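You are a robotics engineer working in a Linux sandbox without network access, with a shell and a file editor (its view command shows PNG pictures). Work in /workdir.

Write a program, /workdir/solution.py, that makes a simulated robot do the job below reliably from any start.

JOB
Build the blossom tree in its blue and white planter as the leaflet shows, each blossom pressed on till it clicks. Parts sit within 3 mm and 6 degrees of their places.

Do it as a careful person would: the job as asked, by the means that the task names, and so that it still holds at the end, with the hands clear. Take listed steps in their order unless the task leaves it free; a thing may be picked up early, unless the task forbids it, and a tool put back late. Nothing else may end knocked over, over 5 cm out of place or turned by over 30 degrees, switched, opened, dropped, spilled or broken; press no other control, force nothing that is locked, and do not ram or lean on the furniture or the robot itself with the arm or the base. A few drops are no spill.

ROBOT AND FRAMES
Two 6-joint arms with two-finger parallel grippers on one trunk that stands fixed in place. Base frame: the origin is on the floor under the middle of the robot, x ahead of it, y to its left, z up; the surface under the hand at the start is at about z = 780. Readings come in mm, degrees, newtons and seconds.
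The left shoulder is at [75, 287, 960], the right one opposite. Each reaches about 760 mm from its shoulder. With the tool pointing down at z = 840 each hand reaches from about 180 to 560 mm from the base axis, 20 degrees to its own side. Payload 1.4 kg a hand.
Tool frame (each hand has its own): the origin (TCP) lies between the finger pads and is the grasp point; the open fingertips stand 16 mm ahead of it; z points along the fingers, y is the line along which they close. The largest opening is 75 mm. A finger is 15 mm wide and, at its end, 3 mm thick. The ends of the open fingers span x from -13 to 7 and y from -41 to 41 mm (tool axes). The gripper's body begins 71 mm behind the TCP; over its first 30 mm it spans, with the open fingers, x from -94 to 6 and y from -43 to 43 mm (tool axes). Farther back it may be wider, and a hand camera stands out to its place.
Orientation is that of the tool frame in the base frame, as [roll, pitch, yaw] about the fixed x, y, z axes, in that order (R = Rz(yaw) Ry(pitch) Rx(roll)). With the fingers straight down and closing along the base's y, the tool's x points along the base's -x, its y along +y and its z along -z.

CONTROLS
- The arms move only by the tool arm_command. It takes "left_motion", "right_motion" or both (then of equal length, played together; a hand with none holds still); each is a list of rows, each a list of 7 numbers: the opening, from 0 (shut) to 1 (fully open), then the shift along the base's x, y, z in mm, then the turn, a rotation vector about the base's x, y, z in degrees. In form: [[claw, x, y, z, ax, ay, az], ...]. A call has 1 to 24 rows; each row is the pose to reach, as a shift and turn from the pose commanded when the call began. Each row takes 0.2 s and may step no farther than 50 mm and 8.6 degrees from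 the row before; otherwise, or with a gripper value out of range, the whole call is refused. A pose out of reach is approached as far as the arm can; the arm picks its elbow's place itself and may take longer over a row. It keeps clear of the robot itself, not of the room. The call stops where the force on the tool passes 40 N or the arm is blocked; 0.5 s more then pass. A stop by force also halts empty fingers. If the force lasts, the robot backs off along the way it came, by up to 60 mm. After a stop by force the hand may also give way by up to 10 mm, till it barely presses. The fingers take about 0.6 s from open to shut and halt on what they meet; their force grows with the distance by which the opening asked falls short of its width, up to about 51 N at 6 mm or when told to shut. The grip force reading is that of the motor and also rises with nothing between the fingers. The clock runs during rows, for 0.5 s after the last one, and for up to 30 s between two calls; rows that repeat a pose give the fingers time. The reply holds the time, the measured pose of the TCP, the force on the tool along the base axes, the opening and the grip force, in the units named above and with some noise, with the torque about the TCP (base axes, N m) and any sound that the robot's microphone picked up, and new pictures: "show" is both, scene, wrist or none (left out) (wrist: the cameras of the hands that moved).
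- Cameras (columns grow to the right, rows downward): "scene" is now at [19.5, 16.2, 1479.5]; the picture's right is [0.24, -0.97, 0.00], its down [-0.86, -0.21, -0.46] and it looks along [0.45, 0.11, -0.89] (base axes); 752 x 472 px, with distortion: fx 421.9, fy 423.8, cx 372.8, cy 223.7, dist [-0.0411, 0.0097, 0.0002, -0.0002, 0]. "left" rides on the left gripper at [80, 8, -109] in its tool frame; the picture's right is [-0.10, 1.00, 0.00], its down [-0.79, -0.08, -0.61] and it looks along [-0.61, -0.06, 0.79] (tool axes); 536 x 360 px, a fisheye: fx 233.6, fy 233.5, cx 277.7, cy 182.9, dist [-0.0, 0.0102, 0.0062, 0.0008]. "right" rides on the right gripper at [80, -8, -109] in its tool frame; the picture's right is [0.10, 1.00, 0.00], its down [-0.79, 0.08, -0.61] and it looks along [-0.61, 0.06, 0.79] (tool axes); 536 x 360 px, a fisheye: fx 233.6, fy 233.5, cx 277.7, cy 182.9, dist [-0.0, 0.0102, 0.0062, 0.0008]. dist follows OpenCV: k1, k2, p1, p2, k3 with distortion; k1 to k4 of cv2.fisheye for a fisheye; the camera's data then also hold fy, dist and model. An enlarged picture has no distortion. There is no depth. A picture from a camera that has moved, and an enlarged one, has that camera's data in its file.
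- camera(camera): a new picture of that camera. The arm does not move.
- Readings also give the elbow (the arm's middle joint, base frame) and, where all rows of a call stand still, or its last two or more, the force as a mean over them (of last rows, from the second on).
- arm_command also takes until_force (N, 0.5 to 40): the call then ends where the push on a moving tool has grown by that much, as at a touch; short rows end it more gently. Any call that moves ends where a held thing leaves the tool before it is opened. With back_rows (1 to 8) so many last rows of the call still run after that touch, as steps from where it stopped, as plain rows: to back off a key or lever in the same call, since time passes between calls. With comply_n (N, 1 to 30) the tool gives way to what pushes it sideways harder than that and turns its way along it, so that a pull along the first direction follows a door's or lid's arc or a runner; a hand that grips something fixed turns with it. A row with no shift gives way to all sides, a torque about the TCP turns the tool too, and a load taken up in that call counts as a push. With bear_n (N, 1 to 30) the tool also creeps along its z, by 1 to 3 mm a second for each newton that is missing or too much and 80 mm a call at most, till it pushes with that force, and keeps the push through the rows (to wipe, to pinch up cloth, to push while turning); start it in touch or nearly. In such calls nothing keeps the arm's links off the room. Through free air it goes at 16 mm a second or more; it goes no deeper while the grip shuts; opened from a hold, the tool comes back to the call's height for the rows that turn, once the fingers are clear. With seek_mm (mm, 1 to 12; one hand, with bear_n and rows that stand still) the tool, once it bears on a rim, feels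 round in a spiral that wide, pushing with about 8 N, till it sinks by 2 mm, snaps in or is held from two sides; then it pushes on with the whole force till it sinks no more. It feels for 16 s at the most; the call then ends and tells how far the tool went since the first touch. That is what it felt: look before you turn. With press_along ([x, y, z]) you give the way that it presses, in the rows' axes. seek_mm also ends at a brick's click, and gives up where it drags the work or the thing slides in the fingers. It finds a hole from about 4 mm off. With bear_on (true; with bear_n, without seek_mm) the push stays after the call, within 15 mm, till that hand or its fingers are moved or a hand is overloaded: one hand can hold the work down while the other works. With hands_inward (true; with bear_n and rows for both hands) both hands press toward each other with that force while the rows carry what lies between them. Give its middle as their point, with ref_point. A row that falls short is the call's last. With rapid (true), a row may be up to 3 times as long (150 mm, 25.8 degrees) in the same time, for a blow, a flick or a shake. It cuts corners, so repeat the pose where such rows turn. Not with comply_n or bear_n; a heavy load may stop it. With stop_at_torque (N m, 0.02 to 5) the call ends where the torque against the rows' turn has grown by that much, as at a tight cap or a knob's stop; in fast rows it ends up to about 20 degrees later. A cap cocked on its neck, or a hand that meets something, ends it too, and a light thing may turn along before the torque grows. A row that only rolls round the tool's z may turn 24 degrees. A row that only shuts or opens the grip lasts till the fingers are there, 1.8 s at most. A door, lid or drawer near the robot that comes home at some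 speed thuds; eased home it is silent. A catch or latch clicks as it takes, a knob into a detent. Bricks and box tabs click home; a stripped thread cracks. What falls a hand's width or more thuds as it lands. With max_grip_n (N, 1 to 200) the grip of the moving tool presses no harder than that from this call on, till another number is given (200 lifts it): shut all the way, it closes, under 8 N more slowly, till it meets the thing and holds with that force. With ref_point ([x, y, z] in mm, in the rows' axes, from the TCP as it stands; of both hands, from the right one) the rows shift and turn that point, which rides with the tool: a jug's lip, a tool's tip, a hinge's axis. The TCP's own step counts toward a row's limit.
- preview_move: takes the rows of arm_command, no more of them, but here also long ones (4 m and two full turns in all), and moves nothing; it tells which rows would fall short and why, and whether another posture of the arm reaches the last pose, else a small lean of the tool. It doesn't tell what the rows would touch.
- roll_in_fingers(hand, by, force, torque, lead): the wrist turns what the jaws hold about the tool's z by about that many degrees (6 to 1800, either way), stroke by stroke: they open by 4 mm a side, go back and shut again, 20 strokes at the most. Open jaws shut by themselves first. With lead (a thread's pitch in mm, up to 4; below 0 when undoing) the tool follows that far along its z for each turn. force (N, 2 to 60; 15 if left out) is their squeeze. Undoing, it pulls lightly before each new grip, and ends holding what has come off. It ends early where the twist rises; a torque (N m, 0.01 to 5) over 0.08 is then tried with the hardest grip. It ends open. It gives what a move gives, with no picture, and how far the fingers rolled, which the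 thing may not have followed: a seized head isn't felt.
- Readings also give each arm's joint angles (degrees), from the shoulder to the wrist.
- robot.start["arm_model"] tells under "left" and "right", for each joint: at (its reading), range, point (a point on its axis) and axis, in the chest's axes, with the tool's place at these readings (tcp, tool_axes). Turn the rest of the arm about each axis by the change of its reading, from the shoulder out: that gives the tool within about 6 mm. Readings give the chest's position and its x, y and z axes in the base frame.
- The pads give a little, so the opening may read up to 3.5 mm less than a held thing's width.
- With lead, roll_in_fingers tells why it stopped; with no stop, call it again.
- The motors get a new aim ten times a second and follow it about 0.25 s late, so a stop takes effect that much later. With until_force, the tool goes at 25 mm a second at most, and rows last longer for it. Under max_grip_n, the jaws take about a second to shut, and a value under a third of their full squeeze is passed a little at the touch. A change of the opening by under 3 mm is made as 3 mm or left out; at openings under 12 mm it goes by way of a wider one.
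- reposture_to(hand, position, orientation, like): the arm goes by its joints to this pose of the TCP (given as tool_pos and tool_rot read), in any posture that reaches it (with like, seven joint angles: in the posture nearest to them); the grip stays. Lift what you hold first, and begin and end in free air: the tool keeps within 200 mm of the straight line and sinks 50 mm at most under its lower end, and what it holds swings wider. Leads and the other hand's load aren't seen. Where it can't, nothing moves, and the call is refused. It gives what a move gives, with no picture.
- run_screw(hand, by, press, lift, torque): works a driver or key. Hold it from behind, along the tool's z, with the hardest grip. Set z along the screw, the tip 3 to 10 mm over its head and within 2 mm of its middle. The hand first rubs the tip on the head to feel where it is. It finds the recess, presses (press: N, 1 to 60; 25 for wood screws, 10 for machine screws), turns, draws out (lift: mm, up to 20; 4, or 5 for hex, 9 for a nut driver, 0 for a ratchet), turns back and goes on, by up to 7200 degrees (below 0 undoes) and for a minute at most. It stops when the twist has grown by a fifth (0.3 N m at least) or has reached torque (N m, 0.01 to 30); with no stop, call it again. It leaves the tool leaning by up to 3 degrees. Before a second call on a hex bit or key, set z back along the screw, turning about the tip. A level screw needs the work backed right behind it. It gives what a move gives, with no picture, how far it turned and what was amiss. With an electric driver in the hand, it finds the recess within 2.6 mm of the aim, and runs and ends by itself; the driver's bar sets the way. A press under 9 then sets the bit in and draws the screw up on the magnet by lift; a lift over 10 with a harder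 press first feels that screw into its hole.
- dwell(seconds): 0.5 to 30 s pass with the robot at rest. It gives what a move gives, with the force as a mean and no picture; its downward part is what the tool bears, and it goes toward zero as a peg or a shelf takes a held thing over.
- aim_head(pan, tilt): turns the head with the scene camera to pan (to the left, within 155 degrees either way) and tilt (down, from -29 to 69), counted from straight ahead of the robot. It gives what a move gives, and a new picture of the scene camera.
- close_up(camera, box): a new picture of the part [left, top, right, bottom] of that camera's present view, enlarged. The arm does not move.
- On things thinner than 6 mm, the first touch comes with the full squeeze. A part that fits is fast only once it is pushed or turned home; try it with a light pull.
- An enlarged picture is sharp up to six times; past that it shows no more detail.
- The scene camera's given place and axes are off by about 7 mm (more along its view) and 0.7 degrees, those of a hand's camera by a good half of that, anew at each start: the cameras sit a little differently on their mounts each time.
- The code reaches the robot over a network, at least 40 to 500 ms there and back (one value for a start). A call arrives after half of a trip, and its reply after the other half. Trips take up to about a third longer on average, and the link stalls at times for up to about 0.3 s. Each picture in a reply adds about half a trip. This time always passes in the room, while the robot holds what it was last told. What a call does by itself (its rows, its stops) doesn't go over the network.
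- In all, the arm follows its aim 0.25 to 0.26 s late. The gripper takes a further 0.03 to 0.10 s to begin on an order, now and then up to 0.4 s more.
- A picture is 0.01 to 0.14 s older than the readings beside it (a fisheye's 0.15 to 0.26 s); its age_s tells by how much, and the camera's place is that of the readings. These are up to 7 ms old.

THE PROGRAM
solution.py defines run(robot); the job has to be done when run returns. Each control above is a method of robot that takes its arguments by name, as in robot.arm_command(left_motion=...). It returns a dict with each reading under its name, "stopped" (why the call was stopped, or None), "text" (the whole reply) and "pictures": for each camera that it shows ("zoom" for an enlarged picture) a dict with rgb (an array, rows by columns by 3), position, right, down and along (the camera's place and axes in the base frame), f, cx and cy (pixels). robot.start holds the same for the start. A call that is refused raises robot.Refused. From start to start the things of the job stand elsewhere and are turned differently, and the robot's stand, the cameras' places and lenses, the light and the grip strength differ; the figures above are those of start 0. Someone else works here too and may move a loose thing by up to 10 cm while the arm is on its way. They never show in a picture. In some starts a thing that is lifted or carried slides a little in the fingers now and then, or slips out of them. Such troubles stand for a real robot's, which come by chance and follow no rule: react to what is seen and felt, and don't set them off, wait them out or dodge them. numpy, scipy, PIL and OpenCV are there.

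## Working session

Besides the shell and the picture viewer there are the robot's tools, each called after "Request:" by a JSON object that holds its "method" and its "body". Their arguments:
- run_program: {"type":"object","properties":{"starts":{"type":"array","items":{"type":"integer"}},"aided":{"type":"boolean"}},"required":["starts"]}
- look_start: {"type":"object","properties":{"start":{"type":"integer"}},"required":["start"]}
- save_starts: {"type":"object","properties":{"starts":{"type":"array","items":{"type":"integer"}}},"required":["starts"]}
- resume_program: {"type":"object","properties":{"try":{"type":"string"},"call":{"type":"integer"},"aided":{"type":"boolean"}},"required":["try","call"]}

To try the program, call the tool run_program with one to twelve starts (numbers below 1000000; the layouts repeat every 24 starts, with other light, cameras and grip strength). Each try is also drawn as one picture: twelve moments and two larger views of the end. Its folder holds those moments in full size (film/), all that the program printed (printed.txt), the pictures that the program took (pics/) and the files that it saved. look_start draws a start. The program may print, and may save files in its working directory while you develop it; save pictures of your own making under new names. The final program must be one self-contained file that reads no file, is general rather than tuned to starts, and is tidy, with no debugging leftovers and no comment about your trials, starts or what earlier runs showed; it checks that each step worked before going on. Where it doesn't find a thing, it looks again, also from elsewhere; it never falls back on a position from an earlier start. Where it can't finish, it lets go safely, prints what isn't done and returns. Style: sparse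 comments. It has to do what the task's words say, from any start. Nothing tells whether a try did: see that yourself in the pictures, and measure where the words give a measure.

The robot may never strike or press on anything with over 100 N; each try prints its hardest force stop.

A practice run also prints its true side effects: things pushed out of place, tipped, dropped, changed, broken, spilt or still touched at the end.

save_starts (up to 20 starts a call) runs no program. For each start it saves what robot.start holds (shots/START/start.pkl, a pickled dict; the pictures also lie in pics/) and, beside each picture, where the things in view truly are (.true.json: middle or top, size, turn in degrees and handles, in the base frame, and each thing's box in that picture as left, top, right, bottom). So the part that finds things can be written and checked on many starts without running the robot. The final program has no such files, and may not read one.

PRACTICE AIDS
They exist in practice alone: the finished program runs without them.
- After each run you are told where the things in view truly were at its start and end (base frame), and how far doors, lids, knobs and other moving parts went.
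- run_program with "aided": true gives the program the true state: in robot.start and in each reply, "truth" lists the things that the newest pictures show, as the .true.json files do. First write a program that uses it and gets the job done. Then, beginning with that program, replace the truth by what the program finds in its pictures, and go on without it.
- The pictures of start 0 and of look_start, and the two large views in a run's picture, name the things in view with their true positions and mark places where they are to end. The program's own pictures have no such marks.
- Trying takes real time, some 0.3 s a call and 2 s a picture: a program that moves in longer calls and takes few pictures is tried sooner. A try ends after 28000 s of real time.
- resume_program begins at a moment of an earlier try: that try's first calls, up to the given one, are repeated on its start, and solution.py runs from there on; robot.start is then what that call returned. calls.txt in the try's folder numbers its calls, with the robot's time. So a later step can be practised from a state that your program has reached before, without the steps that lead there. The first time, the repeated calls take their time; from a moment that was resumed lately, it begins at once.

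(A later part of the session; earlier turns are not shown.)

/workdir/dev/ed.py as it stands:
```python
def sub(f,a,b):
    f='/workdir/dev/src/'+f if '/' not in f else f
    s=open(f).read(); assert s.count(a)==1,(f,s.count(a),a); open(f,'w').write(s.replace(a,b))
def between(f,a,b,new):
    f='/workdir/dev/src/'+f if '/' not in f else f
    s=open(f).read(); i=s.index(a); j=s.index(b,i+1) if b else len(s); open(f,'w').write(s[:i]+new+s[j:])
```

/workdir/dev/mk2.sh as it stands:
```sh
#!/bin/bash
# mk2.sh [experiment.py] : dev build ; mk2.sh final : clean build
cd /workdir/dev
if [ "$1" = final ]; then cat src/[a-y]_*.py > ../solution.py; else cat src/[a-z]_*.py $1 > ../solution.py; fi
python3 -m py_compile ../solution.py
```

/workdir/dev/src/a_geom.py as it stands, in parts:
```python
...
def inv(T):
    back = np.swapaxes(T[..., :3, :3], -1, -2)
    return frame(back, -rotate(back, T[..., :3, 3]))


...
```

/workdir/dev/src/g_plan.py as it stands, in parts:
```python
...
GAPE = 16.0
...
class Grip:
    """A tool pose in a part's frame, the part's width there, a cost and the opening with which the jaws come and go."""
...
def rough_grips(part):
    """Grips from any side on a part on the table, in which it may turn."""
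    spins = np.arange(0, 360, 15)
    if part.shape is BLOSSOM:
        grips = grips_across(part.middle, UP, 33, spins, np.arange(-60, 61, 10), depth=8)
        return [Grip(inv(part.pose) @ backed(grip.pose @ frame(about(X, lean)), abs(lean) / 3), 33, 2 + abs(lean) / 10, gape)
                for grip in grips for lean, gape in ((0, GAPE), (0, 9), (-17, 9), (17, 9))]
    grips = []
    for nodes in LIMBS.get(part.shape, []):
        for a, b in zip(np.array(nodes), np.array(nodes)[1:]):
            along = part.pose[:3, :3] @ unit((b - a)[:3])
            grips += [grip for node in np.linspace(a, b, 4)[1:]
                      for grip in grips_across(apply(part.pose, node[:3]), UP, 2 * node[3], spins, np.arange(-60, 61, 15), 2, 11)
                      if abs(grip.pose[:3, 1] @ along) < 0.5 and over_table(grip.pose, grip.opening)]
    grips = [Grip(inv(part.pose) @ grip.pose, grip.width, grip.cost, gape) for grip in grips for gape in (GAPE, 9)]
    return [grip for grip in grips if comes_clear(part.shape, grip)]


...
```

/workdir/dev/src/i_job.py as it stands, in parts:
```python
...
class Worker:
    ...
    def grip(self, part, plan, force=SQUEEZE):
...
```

```bash
cd /workdir/dev; cat > e8.py <<'E'
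from ed import *
sub('g_plan.py','''    grips = [Grip(inv(part.pose) @ grip.pose, grip.width, grip.cost, gape) for grip in grips for gape in (GAPE, 9)]
''','''    grips = [Grip(inv(part.pose) @ grip.pose, grip.width, grip.cost) for grip in grips]
''')
E
python3 e8.py; cat ff.sh; bash ff.sh 2>&1 | tail -30; ./mk2.sh x0.py
```

```text
cd /workdir/dev; (python3 feas.py 0 2 4 6 8 10 12 14 16 18 20 22 > /tmp/f1.txt 2>&1 & python3 feas.py 1 3 5 7 9 11 13 15 17 19 21 23 > /tmp/f2.txt 2>&1; wait); cat /tmp/f1.txt /tmp/f2.txt | sort -n
0 edge 223  0 l0.1 w28 t20|l0.5 w10 t26|l3.3 w28 t55|l0.6 w10 t20|l0.7 w10 t20|l0.0[r2.7]|r0.0[r1.9]|l0.2[r2.4]|r0.2[r1.7]|l1.7|r7.6>T l1.7 20s
1 edge 320  1 r0.5 w28 t30|l1.4 w10 t38|l2.6 w28 t55|l0.9 w10 t30|l1.6 w10 t40|l0.4[l2.5]|r0.5[r1.9]|l1.2[l1.7]|r0.7[r1.7]|l1.6|r1.6 12s
2 edge 205  2 l0.1 w28 t20|l0.5 w10 t25|l4.0 w28 t55|l0.5 w10 t20|l0.5 w10 t20|l0.1[r2.7]|l0.2[r2.0]|l0.5[r2.4]|r0.5[r1.8]|l0.9|r2.9 9s
3 edge 377  3 r0.5 w28 t30|l1.6 w10 t43|l2.6 w28 t55|l0.9 w10 t30|l1.7 w10 t40|l0.8[l2.5]|r0.6[r1.9]|l3.1[l1.7]|r1.0[r1.7]|r2.8|r2.2 5s
4 edge 213  4 l0.1 w28 t20|(C2.1)l0.4 w10 t25|l3.4 w28 t55|l0.5 w10 t20|r0.5 w10 t20|l0.0[l2.6]|r0.0[l1.9]|l0.3[l1.9]|r0.1[r2.2]|r0.4|r2.6 7s
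5 edge 217  5 l0.4 w28 t20|(C2.1)(C2.2)l1.4 w13 t18|l2.4 w28 t5|l1.5 w10 t30|l3.2 w9 t19|r0.0[r4.6]|l0.1[l3.8]|r0.0[l2.4]|l0.1[l1.9]|r0.1|r3.0 10s
6 edge 229  6 l0.1 w28 t20|(C2.0)l0.5 w10 t25|l3.0 w28 t55|l0.6 w10 t20|l1.6 w10 t20|l0.1[r2.5]|r0.1[r2.1]|l0.9[l2.0]|r1.0[r1.9]|r1.9|r3.8 12s
7 edge 330  7 r0.4 w28 t20|l1.2 w10 t38|l2.7 w28 t55|l0.8 w10 t20|l1.5 w10 t40|l0.2[l2.5]|r0.3[r1.9]|l2.2[l1.7]|r0.7[r1.7]|l2.0|r1.1 5s
8 edge 263  8 r0.1 w28 t20|l0.6 w10 t29|l2.6 w28 t55|l0.5 w10 t20|l1.1 w10 t30|l0.0[l2.5]|r0.0[l1.9]|l0.7[l1.7]|r0.4[r1.7]|r1.0|r1.5 6s
9 edge 218  9 l0.1 w28 t20|(C2.1)l0.5 w10 t25|l3.0 w28 t55|l0.5 w10 t20|l0.9 w10 t20|l0.0[l2.7]|r0.0[l2.0]|r1.1[l2.0]|r0.1[r2.1]|r1.8|r2.8 11s
10 edge 252 10 l0.1 w28 t20|(C2.2)(C2.1)(C2.1)l1.5 w13 t28|l2.0 w28 t5|l1.5 w10 t30|l2.8 w10 t20|r0.5[NO]|l0.1[l3.4]|r0.0[r1.7]|l0.1[l1.9]|r1.5|l2.3 13s
11 edge 328 11 l0.1 w28 t20|l0.7 w10 t29|l2.6 w28 t55|l0.5 w10 t20|l1.1 w10 t30|l0.0[l2.5]|l0.5[l1.8]|l0.4[l1.7]|r1.6[r1.7]|l1.8|l2.5 6s
12 edge 199 12 r0.6 w28 t20|(C2.6)l2.8 w13 t38|l4.6 w5 t50|l3.8 w10 t30>S r0.8 w10 t20|l3.5 w10 t30|r0.4[NO]|r0.0[l3.0]|r0.1[l2.7]|l0.2[l1.7]|r1.8|r2.4 13s
13 edge 289 13 l0.1 w28 t20|(C2.8)l0.6 w10 t29|l2.8 w28 t55|l0.5 w10 t20|l1.3 w10 t30|l0.1[l2.5]|r0.0[r1.8]|l0.2[l1.8]|r0.3[r1.7]|l0.9|r1.3 7s
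14 edge 205 14 r0.3 w28 t20|l0.5 w10 t26|l2.9 w28 t55|l0.6 w10 t20|l0.8 w10 t20|l0.0[r2.7]|l0.0[r1.9]|l0.2[r2.4]|l0.3[r1.6]|l1.4|r1.9 9s
15 edge 305 15 l0.4 w28 t20|l4.5 w16 t45|l6.1 w5 t15|l2.2 w10 t30|l4.1 w9 t19|l0.6[r5.0]|l0.2[l3.7]|r0.0[r1.7]|l0.0[l1.8]|l0.4|r2.0 7s
16 edge 267 16 r0.1 w28 t20|l1.1 w10 t35|r2.9 w28 t55|l0.5 w10 t20|r0.9 w10 t30|l0.0[l2.5]|r0.0[r1.9]|l0.3[l1.7]|r0.2[r1.7]|r0.8|r1.0 5s
17 edge 230 17 l0.3 w28 t20|(C3.8)(C2.1)l0.4 w10 t25|l3.5 w28 t55|l0.5 w10 t20|l1.3 w10 t20|r0.0[r2.6]|r0.1[l2.1]|l0.4[l2.1]|r0.1[r2.2]|r0.5|r1.0 12s
18 edge 262 18 r0.1 w28 t20|l1.9 w10 t44|r2.8 w28 t60|l0.9 w10 t20|r1.6 w10 t40|r0.0[l2.4]|r0.0[r2.0]|l0.1[l1.6]|r0.1[r1.8]|r0.2|r0.5 4s
19 edge 214 19 l0.1 w28 t20|l0.4 w10 t25|l2.9 w28 t55|l0.5 w10 t20|l3.1 w9 t34|l0.5[r2.7]|r0.0[l2.0]|l2.2[l2.1]|r1.1[r2.0]|r1.7|r13.8>T r2.5 16s
20 edge 229 20 l0.1 w28 t20|(C2.6)l0.5 w10 t25|l3.0 w28 t55|l0.6 w10 t20|l0.6 w10 t20|l0.0[r2.6]|r0.0[r1.9]|l0.3[r2.3]|r0.1[r1.7]|l0.3|r1.5 9s
21 edge 298 21 r0.2 w28 t20|(C2.6)l1.2 w10 t35|l2.7 w28 t55|l0.5 w10 t20|r1.6 w10 t40|l0.0[l2.4]|r0.3[r1.8]|l0.8[l1.7]|r1.7[r1.7]|r2.6|NONE 10s
22 edge 200 22 l1.0 w28 t0|l0.5 w10 t25|l2.9 w28 t10|l0.6 w10 t20|l0.6 w10 t20|l0.1[r2.5]|l0.1[r1.8]|l0.6[r2.1]|l0.8[r1.7]|r2.7|r3.1>T l0.1 10s
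23 edge 335 23 l0.4 w28 t20|l0.8 w10 t29|l2.6 w28 t55|l0.6 w10 t20|l1.3 w10 t30|l0.1[l2.5]|r0.4[l1.9]|l0.7[l1.7]|r0.8[r1.6]|l0.6|r1.8 6s
```

```bash
cd /workdir/dev; cat feas.py | head -60; cat ../runs/034_start21/printed.txt | tail -3; grep -E "DISLODGE|ASIDE|TROUBLE" ../runs/034_start21/dev.txt | cut -c1-140
```

```text
from dv2 import *
class FakeRobot:
    def __init__(s,st): s.start=st
def world(s):
    os.chdir('/tmp'); st=shot(s); job=Job(FakeRobot(st)); job.lost=[]; rig=job.rig; T=true_of(s)
    def put(b,t):
        b.local=frame(about(UP,t['yaw']),t['centre'])@frame(p=-b.shape.middle); rig.things.append(b)
        if b.shape is BLOSSOM and t['tilt']>20:
            r=spin({0:76}.get(s,t['yaw']))@ways_to_lie(BLOSSOM)[t['tilt']>100]; b.local=moved(r,vec(*t['centre'][:2],780)-apply(r,BLOSSOM.middle)*(1,1,0))
    g=lambda n:[t for t in T if t['name']==n]
    K=job.racked[0]; put(job.planter,g('planter')[0]); put(job.steps[0].parts[0],g('moss plate')[0]); put(K,g('tree trunk')[0]); K.local[2,3]=818
    for b,t in zip(job.blossoms,g('blossom')): put(b,t)
    for t in g('blossom tree leaflet')[:1]: put(Body(shape=STAND),t)
    job.rack.local=frame(about(UP,yaw_of(K.pose)),K.pose[:3,3])@shift(20,-55,-RACK_TOP); rig.things+=[job.rack]+job.racked[1:]
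    for b in job.racked: b.parent=job.rack; b.local=shift(*ON_RACK[b.shape],RACK_TOP)
    job.lost=[b for b in job.blossoms if b not in rig.things]
    if os.environ.get('JIT'):
        r=np.random.default_rng(int(os.environ['JIT'])*100+s)
        for h in rig.hands: h.tool.errors=np.r_[r.normal(0,1,6)*(.8,.4,.5,1.3,2,2),np.zeros(6)]
        job.planter.local=moved(job.planter.local@spin(r.uniform(-8,8)),vec(r.uniform(-5,25),r.uniform(-15,15),0))
        job.rack.local=moved(job.rack.local@spin(r.uniform(-8,8)),vec(r.uniform(-35,35),r.uniform(-10,40),0))
    for h in rig.hands: pose_hand(h,PARK)
    for t in rig.things:
        if t.shape in (PLANTER,PLATE,BLOSSOM): job.planner.note_table(t)
    print(s,'edge',round(job.planner.edge),end=' ')
    return job
def pose_hand(h,q):
    h.q=q.copy(); h.belief.drive(h.tool,h.q)
    for body, link in zip(h.limbs, h.arm.links(h.q)[1:]): body.local = link
def describe(p):
    g=p.grip.pose
    return '%s%.1f w%.0f t%.0f'%(p.hand.side[0],p.cost,p.grip.width,180-tilt_of(g))
if __name__=='__main__':
  for s in map(int,sys.argv[1:]) if sys.argv[1:] else range(24):
    job=world(s); o=[];t0=time.time(); M=job.steps[0].parts[0]; job.clearings=[apply(M.pose,(x,0,0))[:2] for x in (0,-50,50)]
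    for step in job.steps:
        d=''
        if step is job.steps[1]:
            for b in job.hemmed_in():
                p=job.planner.choose(b,job.table_stops(b,job.clearings[:3])); d+='(NOC)' if p is None else '(C%.1f)'%p.cost
                if p: b.local=p.seat.local
        if not any(p in job.rig.things and p.parent in(None,job.rack) for p in step.parts): o.append('-'); continue
        for i in range(5):
            try: part,p=job.choose(step) or (_ for _ in ()).throw(Trouble())
            except Trouble: d+='NONE'; part=step.parts[0]; p=Plan(None,None,step.goals[0],0); 
            else: d+=describe(p) if part.shape is not BLOSSOM else '%s%.1f'%(p.hand.side[0],p.cost)
            if 'NONE' in d and part.shape is BLOSSOM: break
            part.parent,part.local=p.seat.parent,p.seat.local
            if p.seat in step.goals: step.part=part; job.fast+=[part]*(part.shape is BLOSSOM); break
            d+='>T ' if p.seat.parent is None else '>S '
            if part.shape is BLOSSOM and abs(tilt_of(part.pose)-90)<1: r=spin(yaw_of(part.pose@frame(about(Y,90))))@ways_to_lie(BLOSSOM)[0]; part.local=moved(r,vec(*part.pose[:2,3],780)); d+='!'
        if part.shape is BLOSSOM and step.base.shape is not TRUNK: p=job.pinch_plan(step); d+='[%s]'%('NO' if p is None else '%s%.1f'%(p.hand.side[0],p.cost))
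        o.append(d)
    print('%2d'%s,'|'.join(o),'%.0fs'%(time.time()-t0),flush=True)
The blossom tree is built.
[77] ASIDE [ 519.48 -120.42  790.44] ('right', np.float64(2.5))
[243] TROUBLE the right arm cannot reach that far
[507] DISLODGE blossom [ 548.76 -317.98  791.71] right 2.8 33 [ 0.62 -0.17 -0.77]
```

Request:
{"method": "run_program", "body": {"starts": [48,49,50,51,52,53,54,55,56,57,58,59], "aided": true}}

```text
start 48: the program ran to its end; ended at 1281 s after 555 calls; force stops 0; side effects: none; picture: runs/038_start48/film.png
truly, at the start (base frame, mm): planter middle [404.0, 40.0, 806.0], turned -91.0 degrees; moss plate middle [279.0, 18.0, 801.0], turned -99.0 degrees; tree trunk middle [418.0, 352.0, 878.0], turned -106.0 degrees; lucky envelope middle [387.0, 245.0, 846.0], turned -106.0 degrees; long branch middle [330.0, 435.0, 837.0], turned -106.0 degrees; short branch middle [289.0, 317.0, 831.0], turned -106.0 degrees; blossom middle [429.0, -125.0, 790.0], turned 97.0 degrees; blossom middle [274.0, -110.0, 790.0], turned -65.0 degrees; blossom middle [328.0, -301.0, 791.0], turned 144.0 degrees; blossom middle [228.0, -270.0, 790.0], turned 151.0 degrees; blossom middle [353.0, -130.0, 790.0], turned -105.0 degrees; blossom middle [305.0, -198.0, 798.0], turned 153.0 degrees; blossom board middle [365.0, -229.0, 786.0], turned -90.0 degrees; blossom tree leaflet middle [335.0, -555.0, 913.0], turned -94.0 degrees; bead pouch middle [545.0, -280.0, 787.0], turned -90.0 degrees; bead pouch middle [545.0, -375.0, 787.0], turned -90.0 degrees
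truly, at the end (base frame, mm): planter middle [404.0, 40.0, 806.0], turned -91.0 degrees; moss plate middle [404.0, 40.0, 847.0], turned -91.0 degrees; tree trunk middle [405.0, 56.0, 894.0], turned -89.0 degrees; lucky envelope middle [373.0, -2.0, 846.0], turned -91.0 degrees; long branch middle [394.0, 147.0, 909.0], turned -89.0 degrees; short branch middle [391.0, -23.0, 930.0], turned -89.0 degrees; blossom middle [408.0, -50.0, 961.0], turned 129.0 degrees; blossom middle [371.0, -10.0, 961.0], turned -21.0 degrees; blossom middle [405.0, 37.0, 984.0], turned -161.0 degrees; blossom middle [404.0, 83.0, 966.0], turned 55.0 degrees; blossom middle [380.0, 140.0, 947.0], turned -90.0 degrees; blossom middle [400.0, 185.0, 933.0], turned -91.0 degrees; blossom tree leaflet middle [335.0, -555.0, 913.0], turned -94.0 degrees; branch rack middle [362.0, 357.0, 804.0], turned -106.0 degrees; blossom board middle [366.0, -229.0, 786.0], turned -90.0 degrees; bead pouch middle [545.0, -375.0, 787.0], turned -90.0 degrees
The blossom tree is built.

start 49: the program ran to its end; ended at 1318 s after 752 calls; force stops 0; side effects: none; picture: runs/038_start49/film.png
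truly, at the start (base frame, mm): planter middle [525.0, 1.0, 806.0], turned -96.0 degrees; moss plate middle [379.0, 59.0, 801.0], turned -73.0 degrees; tree trunk middle [499.0, 330.0, 878.0], turned -102.0 degrees; lucky envelope middle [477.0, 221.0, 846.0], turned -102.0 degrees; long branch middle [404.0, 405.0, 837.0], turned -102.0 degrees; short branch middle [373.0, 284.0, 831.0], turned -102.0 degrees; blossom middle [386.0, -88.0, 790.0], turned 91.0 degrees; blossom middle [406.0, -296.0, 798.0], turned 59.0 degrees; blossom middle [332.0, -315.0, 790.0], turned -179.0 degrees; blossom middle [495.0, -147.0, 790.0], turned 35.0 degrees; blossom middle [361.0, -141.0, 790.0], turned 99.0 degrees; blossom middle [513.0, -257.0, 798.0], turned 177.0 degrees; branch rack middle [443.0, 330.0, 804.0], turned -102.0 degrees; blossom board middle [461.0, -251.0, 786.0], turned -90.0 degrees; parcel middle [645.0, 60.0, 805.0], turned -90.0 degrees; parcel middle [645.0, -80.0, 810.0], turned -90.0 degrees
truly, at the end (base frame, mm): planter middle [525.0, 1.0, 806.0], turned -96.0 degrees; moss plate middle [524.0, 1.0, 847.0], turned -96.0 degrees; tree trunk middle [526.0, 17.0, 894.0], turned -96.0 degrees; lucky envelope middle [494.0, -38.0, 846.0], turned -96.0 degrees; long branch middle [526.0, 108.0, 909.0], turned -96.0 degrees; short branch middle [503.0, -60.0, 930.0], turned -96.0 degrees; blossom middle [512.0, 102.0, 947.0], turned 119.0 degrees; blossom middle [524.0, -2.0, 984.0], turned 121.0 degrees; blossom middle [529.0, 43.0, 966.0], turned -96.0 degrees; blossom middle [517.0, -88.0, 961.0], turned 50.0 degrees; blossom middle [537.0, 146.0, 933.0], turned -166.0 degrees; blossom middle [485.0, -45.0, 961.0], turned -167.0 degrees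; blossom tree leaflet middle [456.0, -561.0, 913.0], turned -89.0 degrees; branch rack middle [443.0, 330.0, 804.0], turned -102.0 degrees; blossom board middle [461.0, -251.0, 786.0], turned -90.0 degrees; ink pad middle [480.0, 560.0, 788.0], turned -90.0 degrees
The blossom tree is built.

start 50: the program ran to its end; ended at 1126 s after 506 calls; force stops 0; side effects: none; picture: runs/038_start50/film.png
truly, at the start (base frame, mm): planter middle [406.0, 18.0, 806.0], turned -92.0 degrees; moss plate middle [267.0, 43.0, 801.0], turned -111.0 degrees; tree trunk middle [374.0, 339.0, 878.0], turned -90.0 degrees; lucky envelope middle [373.0, 228.0, 846.0], turned -90.0 degrees; long branch middle [266.0, 395.0, 837.0], turned -90.0 degrees; short branch middle [259.0, 271.0, 831.0], turned -90.0 degrees; blossom middle [301.0, -72.0, 790.0], turned 12.0 degrees; blossom middle [228.0, -266.0, 790.0], turned 21.0 degrees; blossom middle [245.0, -128.0, 790.0], turned 177.0 degrees; blossom middle [234.0, -73.0, 790.0], turned 76.0 degrees; blossom middle [393.0, -116.0, 790.0], turned 146.0 degrees; blossom middle [369.0, -253.0, 798.0], turned 127.0 degrees; blossom board middle [349.0, -220.0, 786.0], turned -86.0 degrees; blossom tree leaflet middle [331.0, -527.0, 913.0], turned -90.0 degrees; branch rack middle [319.0, 329.0, 804.0], turned -90.0 degrees; bead pouch middle [545.0, -280.0, 787.0], turned -90.0 degrees
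truly, at the end (base frame, mm): planter middle [406.0, 18.0, 806.0], turned -92.0 degrees; moss plate middle [406.0, 18.0, 847.0], turned -92.0 degrees; tree trunk middle [407.0, 34.0, 894.0], turned -90.0 degrees; lucky envelope middle [378.0, -23.0, 846.0], turned -92.0 degrees; long branch middle [397.0, 125.0, 909.0], turned -90.0 degrees; short branch middle [393.0, -45.0, 930.0], turned -90.0 degrees; blossom middle [404.0, 163.0, 933.0], turned -20.0 degrees; blossom middle [407.0, 15.0, 984.0], turned 54.0 degrees; blossom middle [373.0, -32.0, 961.0], turned 123.0 degrees; blossom middle [384.0, 118.0, 947.0], turned 127.0 degrees; blossom middle [409.0, -72.0, 961.0], turned -161.0 degrees; blossom middle [407.0, 61.0, 966.0], turned -162.0 degrees; blossom tree leaflet middle [331.0, -527.0, 913.0], turned -90.0 degrees; branch rack middle [319.0, 329.0, 804.0], turned -90.0 degrees; bead pouch middle [545.0, -375.0, 787.0], turned -90.0 degrees; blossom board middle [349.0, -220.0, 786.0], turned -86.0 degrees
The blossom tree is built.

start 51: the program ran to its end; ended at 1326 s after 563 calls; force stops 0; side effects: none; picture: runs/038_start51/film.png
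truly, at the start (base frame, mm): planter middle [560.0, -8.0, 806.0], turned -96.0 degrees; moss plate middle [424.0, -25.0, 801.0], turned -85.0 degrees; tree trunk middle [601.0, 343.0, 878.0], turned -91.0 degrees; lucky envelope middle [598.0, 232.0, 846.0], turned -91.0 degrees; long branch middle [494.0, 401.0, 837.0], turned -91.0 degrees; short branch middle [485.0, 276.0, 831.0], turned -91.0 degrees; blossom middle [540.0, -311.0, 798.0], turned -145.0 degrees; blossom middle [394.0, -313.0, 798.0], turned 103.0 degrees; blossom middle [425.0, -248.0, 798.0], turned 144.0 degrees; blossom middle [498.0, -240.0, 798.0], turned -129.0 degrees; blossom middle [551.0, -213.0, 798.0], turned -129.0 degrees; blossom middle [436.0, -151.0, 790.0], turned 170.0 degrees; blossom tree leaflet middle [499.0, -591.0, 913.0], turned -94.0 degrees; blossom board middle [478.0, -276.0, 786.0], turned -81.0 degrees; branch rack middle [545.0, 333.0, 804.0], turned -91.0 degrees
truly, at the end (base frame, mm): planter middle [560.0, -8.0, 806.0], turned -96.0 degrees; moss plate middle [559.0, -7.0, 847.0], turned -97.0 degrees; tree trunk middle [561.0, 8.0, 894.0], turned -97.0 degrees; lucky envelope middle [528.0, -46.0, 846.0], turned -96.0 degrees; long branch middle [562.0, 100.0, 909.0], turned -97.0 degrees; short branch middle [537.0, -68.0, 930.0], turned -96.0 degrees; blossom middle [559.0, -11.0, 984.0], turned -96.0 degrees; blossom middle [551.0, -97.0, 961.0], turned 122.0 degrees; blossom middle [573.0, 137.0, 933.0], turned 118.0 degrees; blossom middle [564.0, 35.0, 966.0], turned -97.0 degrees; blossom middle [519.0, -53.0, 961.0], turned -97.0 degrees; blossom middle [548.0, 94.0, 947.0], turned -169.0 degrees; blossom tree leaflet middle [499.0,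 -591.0, 913.0], turned -94.0 degrees; blossom board middle [478.0, -276.0, 786.0], turned -81.0 degrees; branch rack middle [545.0, 333.0, 804.0], turned -91.0 degrees; thank-you card middle [410.0, 600.0, 780.0], turned -90.0 degrees
The blossom tree is built.

start 52: the program ran to its end; ended at 1236 s after 553 calls; force stops 0; side effects: none; picture: runs/038_start52/film.png
truly, at the start (base frame, mm): planter middle [410.0, -30.0, 806.0], turned -101.0 degrees; moss plate middle [284.0, -44.0, 801.0], turned -92.0 degrees; tree trunk middle [412.0, 249.0, 878.0], turned -85.0 degrees; lucky envelope middle [421.0, 139.0, 846.0], turned -85.0 degrees; long branch middle [299.0, 295.0, 837.0], turned -85.0 degrees; short branch middle [304.0, 170.0, 831.0], turned -85.0 degrees; blossom middle [307.0, 63.0, 790.0], turned -4.0 degrees; blossom middle [328.0, -170.0, 790.0], turned -108.0 degrees; blossom middle [438.0, -313.0, 798.0], turned 57.0 degrees; blossom middle [218.0, -314.0, 790.0], turned 104.0 degrees; blossom middle [276.0, -277.0, 798.0], turned -178.0 degrees; blossom middle [393.0, -161.0, 790.0], turned 138.0 degrees; blossom board middle [362.0, -268.0, 786.0], turned -89.0 degrees; branch rack middle [358.0, 234.0, 804.0], turned -85.0 degrees; parcel middle [545.0, -210.0, 815.0], turned -90.0 degrees; parcel middle [545.0, -80.0, 810.0], turned -90.0 degrees
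truly, at the end (base frame, mm): planter middle [410.0, -30.0, 806.0], turned -101.0 degrees; moss plate middle [409.0, -30.0, 847.0], turned -101.0 degrees; tree trunk middle [413.0, -15.0, 894.0], turned -99.0 degrees; lucky envelope middle [375.0, -67.0, 846.0], turned -102.0 degrees; long branch middle [419.0, 77.0, 909.0], turned -99.0 degrees; short branch middle [386.0, -90.0, 930.0], turned -99.0 degrees; blossom middle [432.0, 113.0, 933.0], turned -28.0 degrees; blossom middle [405.0, 72.0, 946.0], turned -98.0 degrees; blossom middle [418.0, 12.0, 966.0], turned -172.0 degrees; blossom middle [410.0, -34.0, 984.0], turned -27.0 degrees; blossom middle [398.0, -119.0, 961.0], turned -171.0 degrees; blossom middle [369.0, -74.0, 961.0], turned 110.0 degrees; blossom tree leaflet middle [335.0, -578.0, 913.0], turned -95.0 degrees; ink pad middle [380.0, 560.0, 788.0], turned -90.0 degrees; blossom board middle [362.0, -268.0, 786.0], turned -89.0 degrees; branch rack middle [358.0, 234.0, 804.0], turned -85.0 degrees
truly, parts that move: label printer print key slides from 0 (shut) to 3 (open) mm: -0 at the start, -0 to -0 on the way, -0 at the end
The blossom tree is built.

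start 53: the program ran to its end; ended at 1217 s after 640 calls; force stops 0; side effects: none; picture: runs/038_start53/film.png
truly, at the start (base frame, mm): planter middle [412.0, 16.0, 806.0], turned 73.0 degrees; moss plate middle [268.0, -32.0, 801.0], turned -81.0 degrees; tree trunk middle [427.0, 325.0, 878.0], turned -100.0 degrees; lucky envelope middle [408.0, 216.0, 846.0], turned -100.0 degrees; long branch middle [329.0, 398.0, 837.0], turned -100.0 degrees; short branch middle [303.0, 276.0, 831.0], turned -100.0 degrees; blossom middle [324.0, -265.0, 798.0], turned 5.0 degrees; blossom middle [371.0, -134.0, 790.0], turned 125.0 degrees; blossom middle [398.0, -289.0, 798.0], turned 88.0 degrees; blossom middle [435.0, -128.0, 790.0], turned -133.0 degrees; blossom middle [226.0, -272.0, 790.0], turned 4.0 degrees; blossom middle [276.0, -150.0, 790.0], turned 121.0 degrees; blossom board middle [345.0, -255.0, 786.0], turned -90.0 degrees; parcel middle [545.0, -80.0, 810.0], turned -90.0 degrees; parcel middle [545.0, -210.0, 815.0], turned -90.0 degrees; branch rack middle [371.0, 324.0, 804.0], turned -100.0 degrees
truly, at the end (base frame, mm): planter middle [412.0, 16.0, 806.0], turned 73.0 degrees; moss plate middle [411.0, 17.0, 847.0], turned 72.0 degrees; tree trunk middle [407.0, 1.0, 894.0], turned 74.0 degrees; lucky envelope middle [450.0, 49.0, 846.0], turned -107.0 degrees; long branch middle [389.0, -89.0, 909.0], turned 74.0 degrees; short branch middle [443.0, 73.0, 930.0], turned 74.0 degrees; blossom middle [403.0, -85.0, 947.0], turned 2.0 degrees; blossom middle [399.0, -25.0, 966.0], turned 145.0 degrees; blossom middle [371.0, -123.0, 933.0], turned 145.0 degrees; blossom middle [458.0, 54.0, 961.0], turned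 2.0 degrees; blossom middle [412.0, 19.0, 984.0], turned 74.0 degrees; blossom middle [435.0, 103.0, 961.0], turned 145.0 degrees; blossom tree leaflet middle [346.0, -586.0, 913.0], turned -84.0 degrees; branch rack middle [371.0, 323.0, 804.0], turned -100.0 degrees; ink pad middle [380.0, 560.0, 788.0], turned -90.0 degrees; blossom board middle [345.0, -255.0, 786.0], turned -90.0 degrees
truly, parts that move: label printer print key slides from 0 (shut) to 3 (open) mm: -0 at the start, -0 to -0 on the way, -0 at the end
The blossom tree is built.

start 54: the program ran to its end; ended at 426 s after 215 calls; force stops 0; side effects: none; picture: runs/038_start54/film.png
truly, at the start (base frame, mm): planter middle [422.0, -23.0, 806.0], turned -87.0 degrees; moss plate middle [285.0, -72.0, 801.0], turned -98.0 degrees; tree trunk middle [403.0, 331.0, 878.0], turned -96.0 degrees; lucky envelope middle [391.0, 220.0, 846.0], turned -96.0 degrees; long branch middle [302.0, 397.0, 837.0], turned -96.0 degrees; short branch middle [282.0, 274.0, 831.0], turned -96.0 degrees; blossom middle [417.0, 129.0, 790.0], turned 22.0 degrees; blossom middle [235.0, -303.0, 790.0], turned 85.0 degrees; blossom middle [409.0, -155.0, 790.0], turned -15.0 degrees; blossom middle [391.0, -214.0, 798.0], turned 72.0 degrees; blossom middle [470.0, -219.0, 790.0], turned 166.0 degrees; blossom middle [293.0, -229.0, 798.0], turned -50.0 degrees; blossom board middle [345.0, -255.0, 786.0], turned -90.0 degrees; blossom tree leaflet middle [334.0, -547.0, 913.0], turned -89.0 degrees; parcel middle [545.0, -210.0, 815.0], turned -90.0 degrees; bead pouch middle [545.0, -330.0, 787.0], turned -90.0 degrees
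truly, at the end (base frame, mm): planter middle [422.0, -23.0, 806.0], turned -87.0 degrees; moss plate middle [421.0, -24.0, 847.0], turned -87.0 degrees; tree trunk middle [421.0, -7.0, 894.0], turned -87.0 degrees; lucky envelope middle [395.0, 241.0, 842.0], turned 90.0 degrees; long branch middle [301.0, 398.0, 837.0], turned -96.0 degrees; short branch middle [282.0, 274.0, 831.0], turned -96.0 degrees; blossom middle [277.0, -20.0, 791.0], turned -26.0 degrees; blossom middle [235.0, -303.0, 790.0], turned 85.0 degrees; blossom middle [409.0, -155.0, 790.0], turned -15.0 degrees; blossom middle [391.0, -214.0, 798.0], turned 72.0 degrees; blossom middle [470.0, -219.0, 790.0], turned 166.0 degrees; blossom middle [293.0, -229.0, 798.0], turned -50.0 degrees; blossom tree leaflet middle [334.0, -547.0, 913.0], turned -89.0 degrees; branch rack middle [347.0, 326.0, 804.0], turned -96.0 degrees; ink pad middle [380.0, 560.0, 788.0], turned -90.0 degrees; blossom board middle [345.0, -255.0, 786.0], turned -90.0 degrees
Not done: envelope, long branch, short branch, blossom on the long branch, blossom on the short branch, blossom on the long branch, blossom on the short branch, blossom on the trunk, blossom on the trunk

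start 55: the program ran to its end; ended at 1166 s after 525 calls; force stops 0; side effects: none; picture: runs/038_start55/film.png
truly, at the start (base frame, mm): planter middle [519.0, -6.0, 806.0], turned -95.0 degrees; moss plate middle [382.0, -15.0, 801.0], turned -80.0 degrees; tree trunk middle [514.0, 324.0, 878.0], turned -82.0 degrees; lucky envelope middle [529.0, 214.0, 846.0], turned -82.0 degrees; long branch middle [399.0, 364.0, 837.0], turned -82.0 degrees; short branch middle [410.0, 240.0, 831.0], turned -82.0 degrees; blossom middle [492.0, -210.0, 798.0], turned 89.0 degrees; blossom middle [368.0, -263.0, 798.0], turned -133.0 degrees; blossom middle [507.0, -308.0, 798.0], turned 127.0 degrees; blossom middle [448.0, -304.0, 798.0], turned -116.0 degrees; blossom middle [492.0, -166.0, 790.0], turned -88.0 degrees; blossom middle [348.0, -126.0, 790.0], turned 56.0 degrees; blossom tree leaflet middle [427.0, -587.0, 913.0], turned -90.0 degrees; blossom board middle [445.0, -273.0, 786.0], turned -84.0 degrees; branch rack middle [461.0, 306.0, 804.0], turned -82.0 degrees; parcel middle [645.0, 60.0, 805.0], turned -90.0 degrees
truly, at the end (base frame, mm): planter middle [519.0, -6.0, 806.0], turned -95.0 degrees; moss plate middle [518.0, -5.0, 847.0], turned -95.0 degrees; tree trunk middle [520.0, 10.0, 894.0], turned -96.0 degrees; lucky envelope middle [489.0, -45.0, 846.0], turned -95.0 degrees; long branch middle [520.0, 102.0, 909.0], turned -96.0 degrees; short branch middle [498.0, -67.0, 930.0], turned -96.0 degrees; blossom middle [512.0, -95.0, 960.0], turned 123.0 degrees; blossom middle [480.0, -52.0, 961.0], turned -97.0 degrees; blossom middle [523.0, 37.0, 966.0], turned -168.0 degrees; blossom middle [518.0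, -9.0, 984.0], turned -96.0 degrees; blossom middle [531.0, 139.0, 933.0], turned -99.0 degrees; blossom middle [506.0, 96.0, 947.0], turned 50.0 degrees; blossom tree leaflet middle [427.0, -587.0, 913.0], turned -90.0 degrees; branch rack middle [461.0, 306.0, 804.0], turned -82.0 degrees; blossom board middle [445.0, -273.0, 786.0], turned -84.0 degrees; ink pad middle [480.0, 560.0, 788.0], turned -90.0 degrees
The blossom tree is built.

start 56: the program ran to its end; ended at 1048 s after 550 calls; force stops 0; side effects: none; picture: runs/038_start56/film.png
truly, at the start (base frame, mm): planter middle [455.0, -21.0, 806.0], turned -100.0 degrees; moss plate middle [317.0, -61.0, 801.0], turned -96.0 degrees; tree trunk middle [475.0, 308.0, 878.0], turned -99.0 degrees; lucky envelope middle [458.0, 198.0, 846.0], turned -99.0 degrees; long branch middle [377.0, 379.0, 837.0], turned -99.0 degrees; short branch middle [352.0, 257.0, 831.0], turned -99.0 degrees; blossom middle [272.0, 120.0, 790.0], turned -106.0 degrees; blossom middle [268.0, -243.0, 790.0], turned -174.0 degrees; blossom middle [274.0, -188.0, 790.0], turned 160.0 degrees; blossom middle [490.0, -152.0, 790.0], turned 71.0 degrees; blossom middle [289.0, -293.0, 791.0], turned 148.0 degrees; blossom middle [415.0, -255.0, 798.0], turned 29.0 degrees; blossom board middle [395.0, -255.0, 786.0], turned -90.0 degrees; branch rack middle [419.0, 306.0, 804.0], turned -99.0 degrees; parcel middle [595.0, -80.0, 810.0], turned -90.0 degrees; parcel middle [595.0, -210.0, 815.0], turned -90.0 degrees
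truly, at the end (base frame, mm): planter middle [455.0, -21.0, 806.0], turned -100.0 degrees; moss plate middle [454.0, -21.0, 847.0], turned -100.0 degrees; tree trunk middle [457.0, -6.0, 894.0], turned -102.0 degrees; lucky envelope middle [422.0, -58.0, 846.0], turned -100.0 degrees; long branch middle [467.0, 86.0, 909.0], turned -102.0 degrees; short branch middle [427.0, -80.0, 930.0], turned -102.0 degrees; blossom middle [482.0, 122.0, 933.0], turned 41.0 degrees; blossom middle [437.0, -109.0, 960.0], turned 117.0 degrees; blossom middle [452.0, 81.0, 947.0], turned -174.0 degrees; blossom middle [463.0, 21.0, 966.0], turned 114.0 degrees; blossom middle [454.0, -24.0, 984.0], turned 42.0 degrees; blossom middle [410.0, -63.0, 961.0], turned 39.0 degrees; blossom tree leaflet middle [369.0, -545.0, 913.0], turned -90.0 degrees; branch rack middle [419.0, 306.0, 804.0], turned -99.0 degrees; ink pad middle [430.0, 560.0, 788.0], turned -90.0 degrees; blossom board middle [395.0, -255.0, 786.0], turned -90.0 degrees
The blossom tree is built.

start 57: the program ran to its end; ended at 1005 s after 532 calls; force stops 0; side effects: none; picture: runs/038_start57/film.png
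truly, at the start (base frame, mm): planter middle [410.0, -26.0, 806.0], turned -97.0 degrees; moss plate middle [284.0, 19.0, 801.0], turned -91.0 degrees; tree trunk middle [431.0, 313.0, 878.0], turned -101.0 degrees; lucky envelope middle [410.0, 204.0, 846.0], turned -101.0 degrees; long branch middle [334.0, 387.0, 837.0], turned -101.0 degrees; short branch middle [306.0, 266.0, 831.0], turned -101.0 degrees; blossom middle [225.0, -219.0, 790.0], turned -150.0 degrees; blossom middle [364.0, -253.0, 798.0], turned -66.0 degrees; blossom middle [436.0, -292.0, 798.0], turned 63.0 degrees; blossom middle [397.0, -152.0, 790.0], turned -61.0 degrees; blossom middle [223.0, -114.0, 790.0], turned 154.0 degrees; blossom middle [313.0, -157.0, 790.0], turned 90.0 degrees; blossom board middle [358.0, -270.0, 786.0], turned -90.0 degrees; parcel middle [545.0, -210.0, 815.0], turned -90.0 degrees; branch rack middle [375.0, 312.0, 804.0], turned -101.0 degrees; parcel middle [545.0, 60.0, 805.0], turned -90.0 degrees
truly, at the end (base frame, mm): planter middle [410.0, -26.0, 806.0], turned -97.0 degrees; moss plate middle [409.0, -25.0, 847.0], turned -97.0 degrees; tree trunk middle [412.0, -10.0, 894.0], turned -97.0 degrees; lucky envelope middle [378.0, -64.0, 846.0], turned -97.0 degrees; long branch middle [414.0, 81.0, 909.0], turned -97.0 degrees; short branch middle [387.0, -86.0, 930.0], turned -97.0 degrees; blossom middle [409.0, -29.0, 984.0], turned 118.0 degrees; blossom middle [369.0, -71.0, 961.0], turned -27.0 degrees; blossom middle [399.0, -115.0, 961.0], turned 47.0 degrees; blossom middle [415.0, 17.0, 966.0], turned -98.0 degrees; blossom middle [426.0, 119.0, 933.0], turned 46.0 degrees; blossom middle [400.0, 76.0, 947.0], turned 118.0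 degrees; blossom tree leaflet middle [334.0, -581.0, 913.0], turned -91.0 degrees; branch rack middle [371.0, 312.0, 804.0], turned -101.0 degrees; blossom board middle [358.0, -270.0, 786.0], turned -90.0 degrees; ink pad middle [380.0, 560.0, 788.0], turned -90.0 degrees
The blossom tree is built.

start 58: the program ran to its end; ended at 634 s after 284 calls; force stops 0; side effects: none; picture: runs/038_start58/film.png
truly, at the start (base frame, mm): planter middle [445.0, 62.0, 806.0], turned 94.0 degrees; moss plate middle [325.0, 113.0, 801.0], turned 88.0 degrees; tree trunk middle [477.0, 347.0, 878.0], turned -91.0 degrees; lucky envelope middle [475.0, 236.0, 846.0], turned -91.0 degrees; long branch middle [369.0, 404.0, 837.0], turned -91.0 degrees; short branch middle [362.0, 279.0, 831.0], turned -91.0 degrees; blossom middle [465.0, -59.0, 790.0], turned -164.0 degrees; blossom middle [385.0, -243.0, 798.0], turned 65.0 degrees; blossom middle [403.0, -98.0, 790.0], turned 101.0 degrees; blossom middle [258.0, -181.0, 790.0], turned -40.0 degrees; blossom middle [469.0, -117.0, 790.0], turned -178.0 degrees; blossom middle [473.0, -256.0, 798.0], turned 138.0 degrees; blossom board middle [395.0, -205.0, 786.0], turned -90.0 degrees; branch rack middle [422.0, 337.0, 804.0], turned -91.0 degrees; parcel middle [595.0, -160.0, 815.0], turned -90.0 degrees; parcel middle [595.0, -30.0, 810.0], turned -90.0 degrees
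truly, at the end (base frame, mm): planter middle [445.0, 62.0, 806.0], turned 94.0 degrees; moss plate middle [445.0, 62.0, 847.0], turned 94.0 degrees; tree trunk middle [447.0, 47.0, 894.0], turned 94.0 degrees; lucky envelope middle [465.0, 101.0, 848.0], turned -84.0 degrees; long branch middle [369.0, 404.0, 837.0], turned -91.0 degrees; short branch middle [362.0, 279.0, 831.0], turned -91.0 degrees; blossom middle [403.0, -98.0, 790.0], turned 143.0 degrees; blossom middle [385.0, -243.0, 798.0], turned 65.0 degrees; blossom middle [326.0, 156.0, 790.0], turned 130.0 degrees; blossom middle [258.0, -181.0, 790.0], turned -40.0 degrees; blossom middle [324.0, 58.0, 790.0], turned -156.0 degrees; blossom middle [473.0, -256.0, 798.0], turned 138.0 degrees; blossom tree leaflet middle [399.0, -515.0, 913.0], turned -86.0 degrees; branch rack middle [422.0, 337.0, 804.0], turned -91.0 degrees; ink pad middle [430.0, 610.0, 788.0], turned -90.0 degrees; blossom board middle [395.0, -205.0, 786.0], turned -90.0 degrees
Not done: envelope, long branch, short branch, blossom on the long branch, blossom on the short branch, blossom on the long branch, blossom on the short branch, blossom on the trunk, blossom on the trunk

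start 59: the program ran to its end; ended at 1231 s after 549 calls; force stops 0; side effects: none; picture: runs/038_start59/film.png
truly, at the start (base frame, mm): planter middle [532.0, 92.0, 806.0], turned -90.0 degrees; moss plate middle [403.0, 120.0, 801.0], turned -103.0 degrees; tree trunk middle [498.0, 364.0, 878.0], turned -101.0 degrees; lucky envelope middle [477.0, 255.0, 846.0], turned -101.0 degrees; long branch middle [403.0, 439.0, 837.0], turned -101.0 degrees; short branch middle [373.0, 318.0, 831.0], turned -101.0 degrees; blossom middle [386.0, -194.0, 798.0], turned -50.0 degrees; blossom middle [352.0, -25.0, 790.0], turned -79.0 degrees; blossom middle [333.0, -148.0, 790.0], turned 97.0 degrees; blossom middle [506.0, -149.0, 798.0], turned 68.0 degrees; blossom middle [573.0, -112.0, 790.0], turned 72.0 degrees; blossom middle [433.0, -44.0, 790.0], turned -41.0 degrees; blossom board middle [445.0, -155.0, 786.0], turned -90.0 degrees; branch rack middle [442.0, 364.0, 804.0], turned -101.0 degrees; parcel middle [645.0, 160.0, 805.0], turned -90.0 degrees; parcel middle [645.0, 20.0, 810.0], turned -90.0 degrees
truly, at the end (base frame, mm): planter middle [532.0, 92.0, 806.0], turned -90.0 degrees; moss plate middle [531.0, 92.0, 847.0], turned -90.0 degrees; tree trunk middle [531.0, 109.0, 894.0], turned -90.0 degrees; lucky envelope middle [505.0, 51.0, 846.0], turned -90.0 degrees; long branch middle [521.0, 200.0, 909.0], turned -90.0 degrees; short branch middle [517.0, 30.0, 930.0], turned -90.0 degrees; blossom middle [533.0, 3.0, 961.0], turned -15.0 degrees; blossom middle [528.0, 238.0, 933.0], turned -17.0 degrees; blossom middle [497.0, 43.0, 961.0], turned 126.0 degrees; blossom middle [531.0, 136.0, 966.0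], turned 125.0 degrees; blossom middle [531.0, 90.0, 984.0], turned 54.0 degrees; blossom middle [508.0, 193.0, 946.0], turned -22.0 degrees; blossom tree leaflet middle [442.0, -461.0, 913.0], turned -83.0 degrees; branch rack middle [442.0, 364.0, 804.0], turned -101.0 degrees; ink pad middle [480.0, 660.0, 788.0], turned -90.0 degrees; blossom board middle [445.0, -155.0, 786.0], turned -90.0 degrees
The blossom tree is built.
```

```bash
cd /workdir; for s in 54 58; do echo == $s; awk '/PLAN envelope/{f=1} f' runs/038_start$s/dev.txt | grep -vE "CHECKPOINT|hover" | cut -c1-170 | head -42; done
```

```text
== 54
[163] PLAN envelope left 3.0 28 [ 0.   -8.52 52.52] [ 0.    0.82 -0.57] goal
[168] look87 0.4s envelope:0.00(0.3,0.1) short branch:0.99(0.4,0.3) finger:0.48 finger:0.56
[168] look88 0.4s envelope:0.00(0.1,0.0) short branch:1.00(0.3,0.2) finger:0.48 finger:0.56
[168] look89 0.4s envelope:0.00(0.1,0.0) short branch:1.00(0.1,0.1) finger:0.48 finger:0.56
[168] TROUBLE the envelope is not where it was expected
[173] look90 0.2s envelope:0.00(0.1,0.2) long branch:0.96(0.1,0.2) short branch:0.94(0.2,0.2)
[173] REVIEW rack ['envelope'] 
   moss plate [ 0.45 -0.81  0.33 -0.05  0.14  0.01] 
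   trunk [-0.49  0.52 -0.48  0.11  0.09 -0.1 ]
[175] look91 0.1s envelope:0.00(0.0,0.0) long branch:1.00(0.0,0.0) short branch:0.96(0.0,0.1)
[176] look92 0.0s envelope:0.52(1.0,1.1)
[176] look93 0.0s envelope:0.52(1.0,1.1)
[176] look94 0.0s envelope:1.00(11.1,4.8)
[176] look95 0.0s envelope:1.00(13.7,5.0)
[176] look96 0.0s envelope:1.00(13.7,5.0)
[176] look97 0.0s envelope:1.00(11.1,4.8)
[176] FOUND envelope envel(33,30,-56|-99,86/90)
[176] TROUBLE there is no way to grip the envelope
[178] look98 0.0s envelope:0.53(16.7,1.3)
[178] look99 0.0s envelope:0.53(16.7,1.3)
[178] look100 0.0s envelope:0.47(11.1,6.0)
[178] look101 0.0s envelope:0.52(14.1,5.9)
[178] look102 0.0s envelope:0.52(14.1,5.9)
[178] look103 0.0s envelope:0.47(11.1,6.0)
[178] look104 0.0s envelope:0.90(6.4,7.3)
[178] look105 0.0s envelope:1.00(11.3,5.2)
[178] look106 0.0s envelope:1.00(11.3,5.2)
[178] look107 0.0s envelope:0.90(6.4,7.3)
[178] FOUND envelope envel(33,25,-56|-100,85/90)
[178] TROUBLE there is no way to grip the envelope
[180] look108 0.0s envelope:0.53(1.0,1.3)
[180] look109 0.0s envelope:0.53(1.0,1.3)
[180] look110 0.0s envelope:1.00(8.3,3.0)
[180] look111 0.0s envelope:1.00(11.3,6.6)
[180] look112 0.0s envelope:1.00(11.3,6.6)
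[180] look113 0.0s envelope:1.00(8.3,3.0)
[180] FOUND envelope envel(33,24,-55|-100,84/90)
[180] TROUBLE there is no way to grip the envelope
[182] look114 0.0s envelope:0.51(0.7,1.2)
[182] look115 0.0s envelope:0.51(0.7,1.2)
[182] look116 0.0s envelope:0.96(6.8,4.7)
[182] look117 0.0s envelope:0.96(10.6,7.8)
== 58
[166] PLAN envelope left 1.7 28 [ 0.   -2.78 57.79] [ 0.    0.09 -1.  ] goal
[170] look63 0.3s planter:0.98(0.6,0.1) envelope:1.00(0.3,0.2) finger:0.61 finger:0.92 moss plate:0.85(0.1,0.1) trunk:1.00(0.1,0.1) short branch:0.98(0.1,0.1)
[173] look64 0.2s envelope:1.00(0.1,0.2) finger:0.63 finger:0.99 planter:0.96(0.1,0.0) trunk:1.00(0.1,0.1) short branch:0.99(0.1,0.1)
[174] grasp err [ 0.26 -0.62 -0.17]
[175] width 27.6 28
[177] look65 0.1s envelope:1.00(0.7,0.1) short branch:0.98(0.0,0.1)
[178] lifted 11 1.8 27.6 burden 0.7
[179] lifted 34.0 1.0 27.6 burden 0.3
[182] look66 0.1s envelope:0.99(0.5,0.4) trunk:1.00(0.1,0.1)
[185] look67 0.3s planter:0.99(0.9,0.1) moss plate:0.90(0.2,0.3) trunk:0.99(0.2,0.3) envelope:1.00(0.9,0.3)
[185] head insight 0.03
[187] spotter [ 15.44   7.74 129.11  -0.97  33.77 -83.65] 0.7
[190] look68 0.6s planter:0.99(0.2,0.2) moss plate:0.84(0.1,0.1) trunk:0.85(0.2,0.2) envelope:0.98(0.5,0.4)
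[193] look69 0.6s planter:0.98(0.1,0.0) moss plate:0.84(0.2,0.1) trunk:0.82(0.2,0.1) envelope:1.00(0.1,0.1)
[196] look70 0.5s planter:0.99(0.1,0.0) moss plate:0.85(0.2,0.1) trunk:0.86(0.2,0.1) envelope:0.73(0.1,0.0)
[196] look71 0.7s planter:0.99(0.1,0.1) moss plate:0.84(0.2,0.0) trunk:0.88(0.2,0.1) envelope:0.74(0.5,0.3)
[196] look72 0.6s planter:0.99(0.1,0.1) moss plate:0.84(0.2,0.0) trunk:0.86(0.2,0.1) envelope:0.74(0.5,0.3)
[196] look73 0.6s planter:0.99(0.2,0.1) moss plate:0.83(0.2,0.0) trunk:0.86(0.2,0.1) envelope:0.67(0.5,0.4)
[196] look74 0.6s planter:0.99(0.2,0.1) moss plate:0.81(0.2,0.1) trunk:0.88(0.2,0.1) envelope:0.00(0.0,0.0)
[196] look75 0.9s planter:0.95(0.2,0.1) moss plate:0.81(0.2,0.0) trunk:0.86(0.2,0.1) envelope:0.00(0.0,0.0)
[196] look76 0.9s planter:0.99(0.2,0.1) moss plate:0.82(0.2,0.0) trunk:0.86(0.2,0.1) envelope:0.00(0.0,0.0)
[196] look77 0.9s planter:0.95(0.2,0.1) moss plate:0.81(0.2,0.0) trunk:0.86(0.2,0.1) envelope:0.00(0.0,0.0)
[196] look78 0.6s planter:0.99(0.2,0.1) moss plate:0.81(0.2,0.0) trunk:0.86(0.2,0.1) envelope:0.00(0.0,0.0)
[197] PECK [-0.45 -0.75 -3.64] [-3.   1.8 -0.3]
[199] look79 0.7s planter:0.95(0.3,0.1) moss plate:0.83(0.2,0.1) trunk:0.87(0.0,0.1) envelope:1.00(0.4,0.2)
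[199] seen [ 0.13 -0.87 -3.22] [0.27 1.15 0.22]
[203] look80 0.6s planter:1.00(0.5,0.0) moss plate:0.84(0.3,0.1) trunk:0.80(0.2,0.1) envelope:1.00(0.5,0.3)
[203] sunk [-0.89  0.23  3.   -0.24 -0.44  0.14] [ 2.2 -0.9  1.2]
[208] look81 1.2s planter:0.92(0.7,0.2) moss plate:0.91(0.1,0.2) trunk:0.97(0.1,0.2) envelope:0.95(1.0,9.2) finger:0.78 finger:0.84
[208] left [ 0.41 -0.27  2.79 -8.99  0.02 -3.02]
[213] look82 0.2s planter:0.91(0.4,0.1) moss plate:0.83(0.2,0.1) trunk:0.93(0.1,0.1) envelope:1.00(0.1,1.6)
[213] REVIEW planter [] 
   moss plate [-0.86  1.82  1.66 -0.13  0.11 -0.28] 
   trunk [ 0.21  0.69  0.89 -0.11  0.13 -0.3 ]
[213] PLAN envelope left 7.1 5 [-17.34   0.    54.1 ] [ 0.82 -0.   -0.57] goal
[217] look83 0.7s planter:0.93(0.3,0.1) moss plate:0.86(0.1,0.1) trunk:0.98(0.0,0.1) envelope:1.00(1.3,3.5) finger:0.00 finger:0.85
[220] look84 0.8s planter:0.93(0.1,0.0) moss plate:0.88(0.1,0.2) trunk:0.98(0.0,0.1) envelope:1.00(0.2,0.2) finger:0.46 finger:0.51
[221] grasp err [ 0.14  0.91 -0.73]
[222] width 0.7 5
[222] TROUBLE the left hand missed the envelope
[230] look85 0.2s planter:0.91(0.4,0.1) moss plate:0.82(0.2,0.1) trunk:0.95(0.1,0.1) envelope:0.87(0.8,11.6)
[230] REVIEW planter [] 
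```

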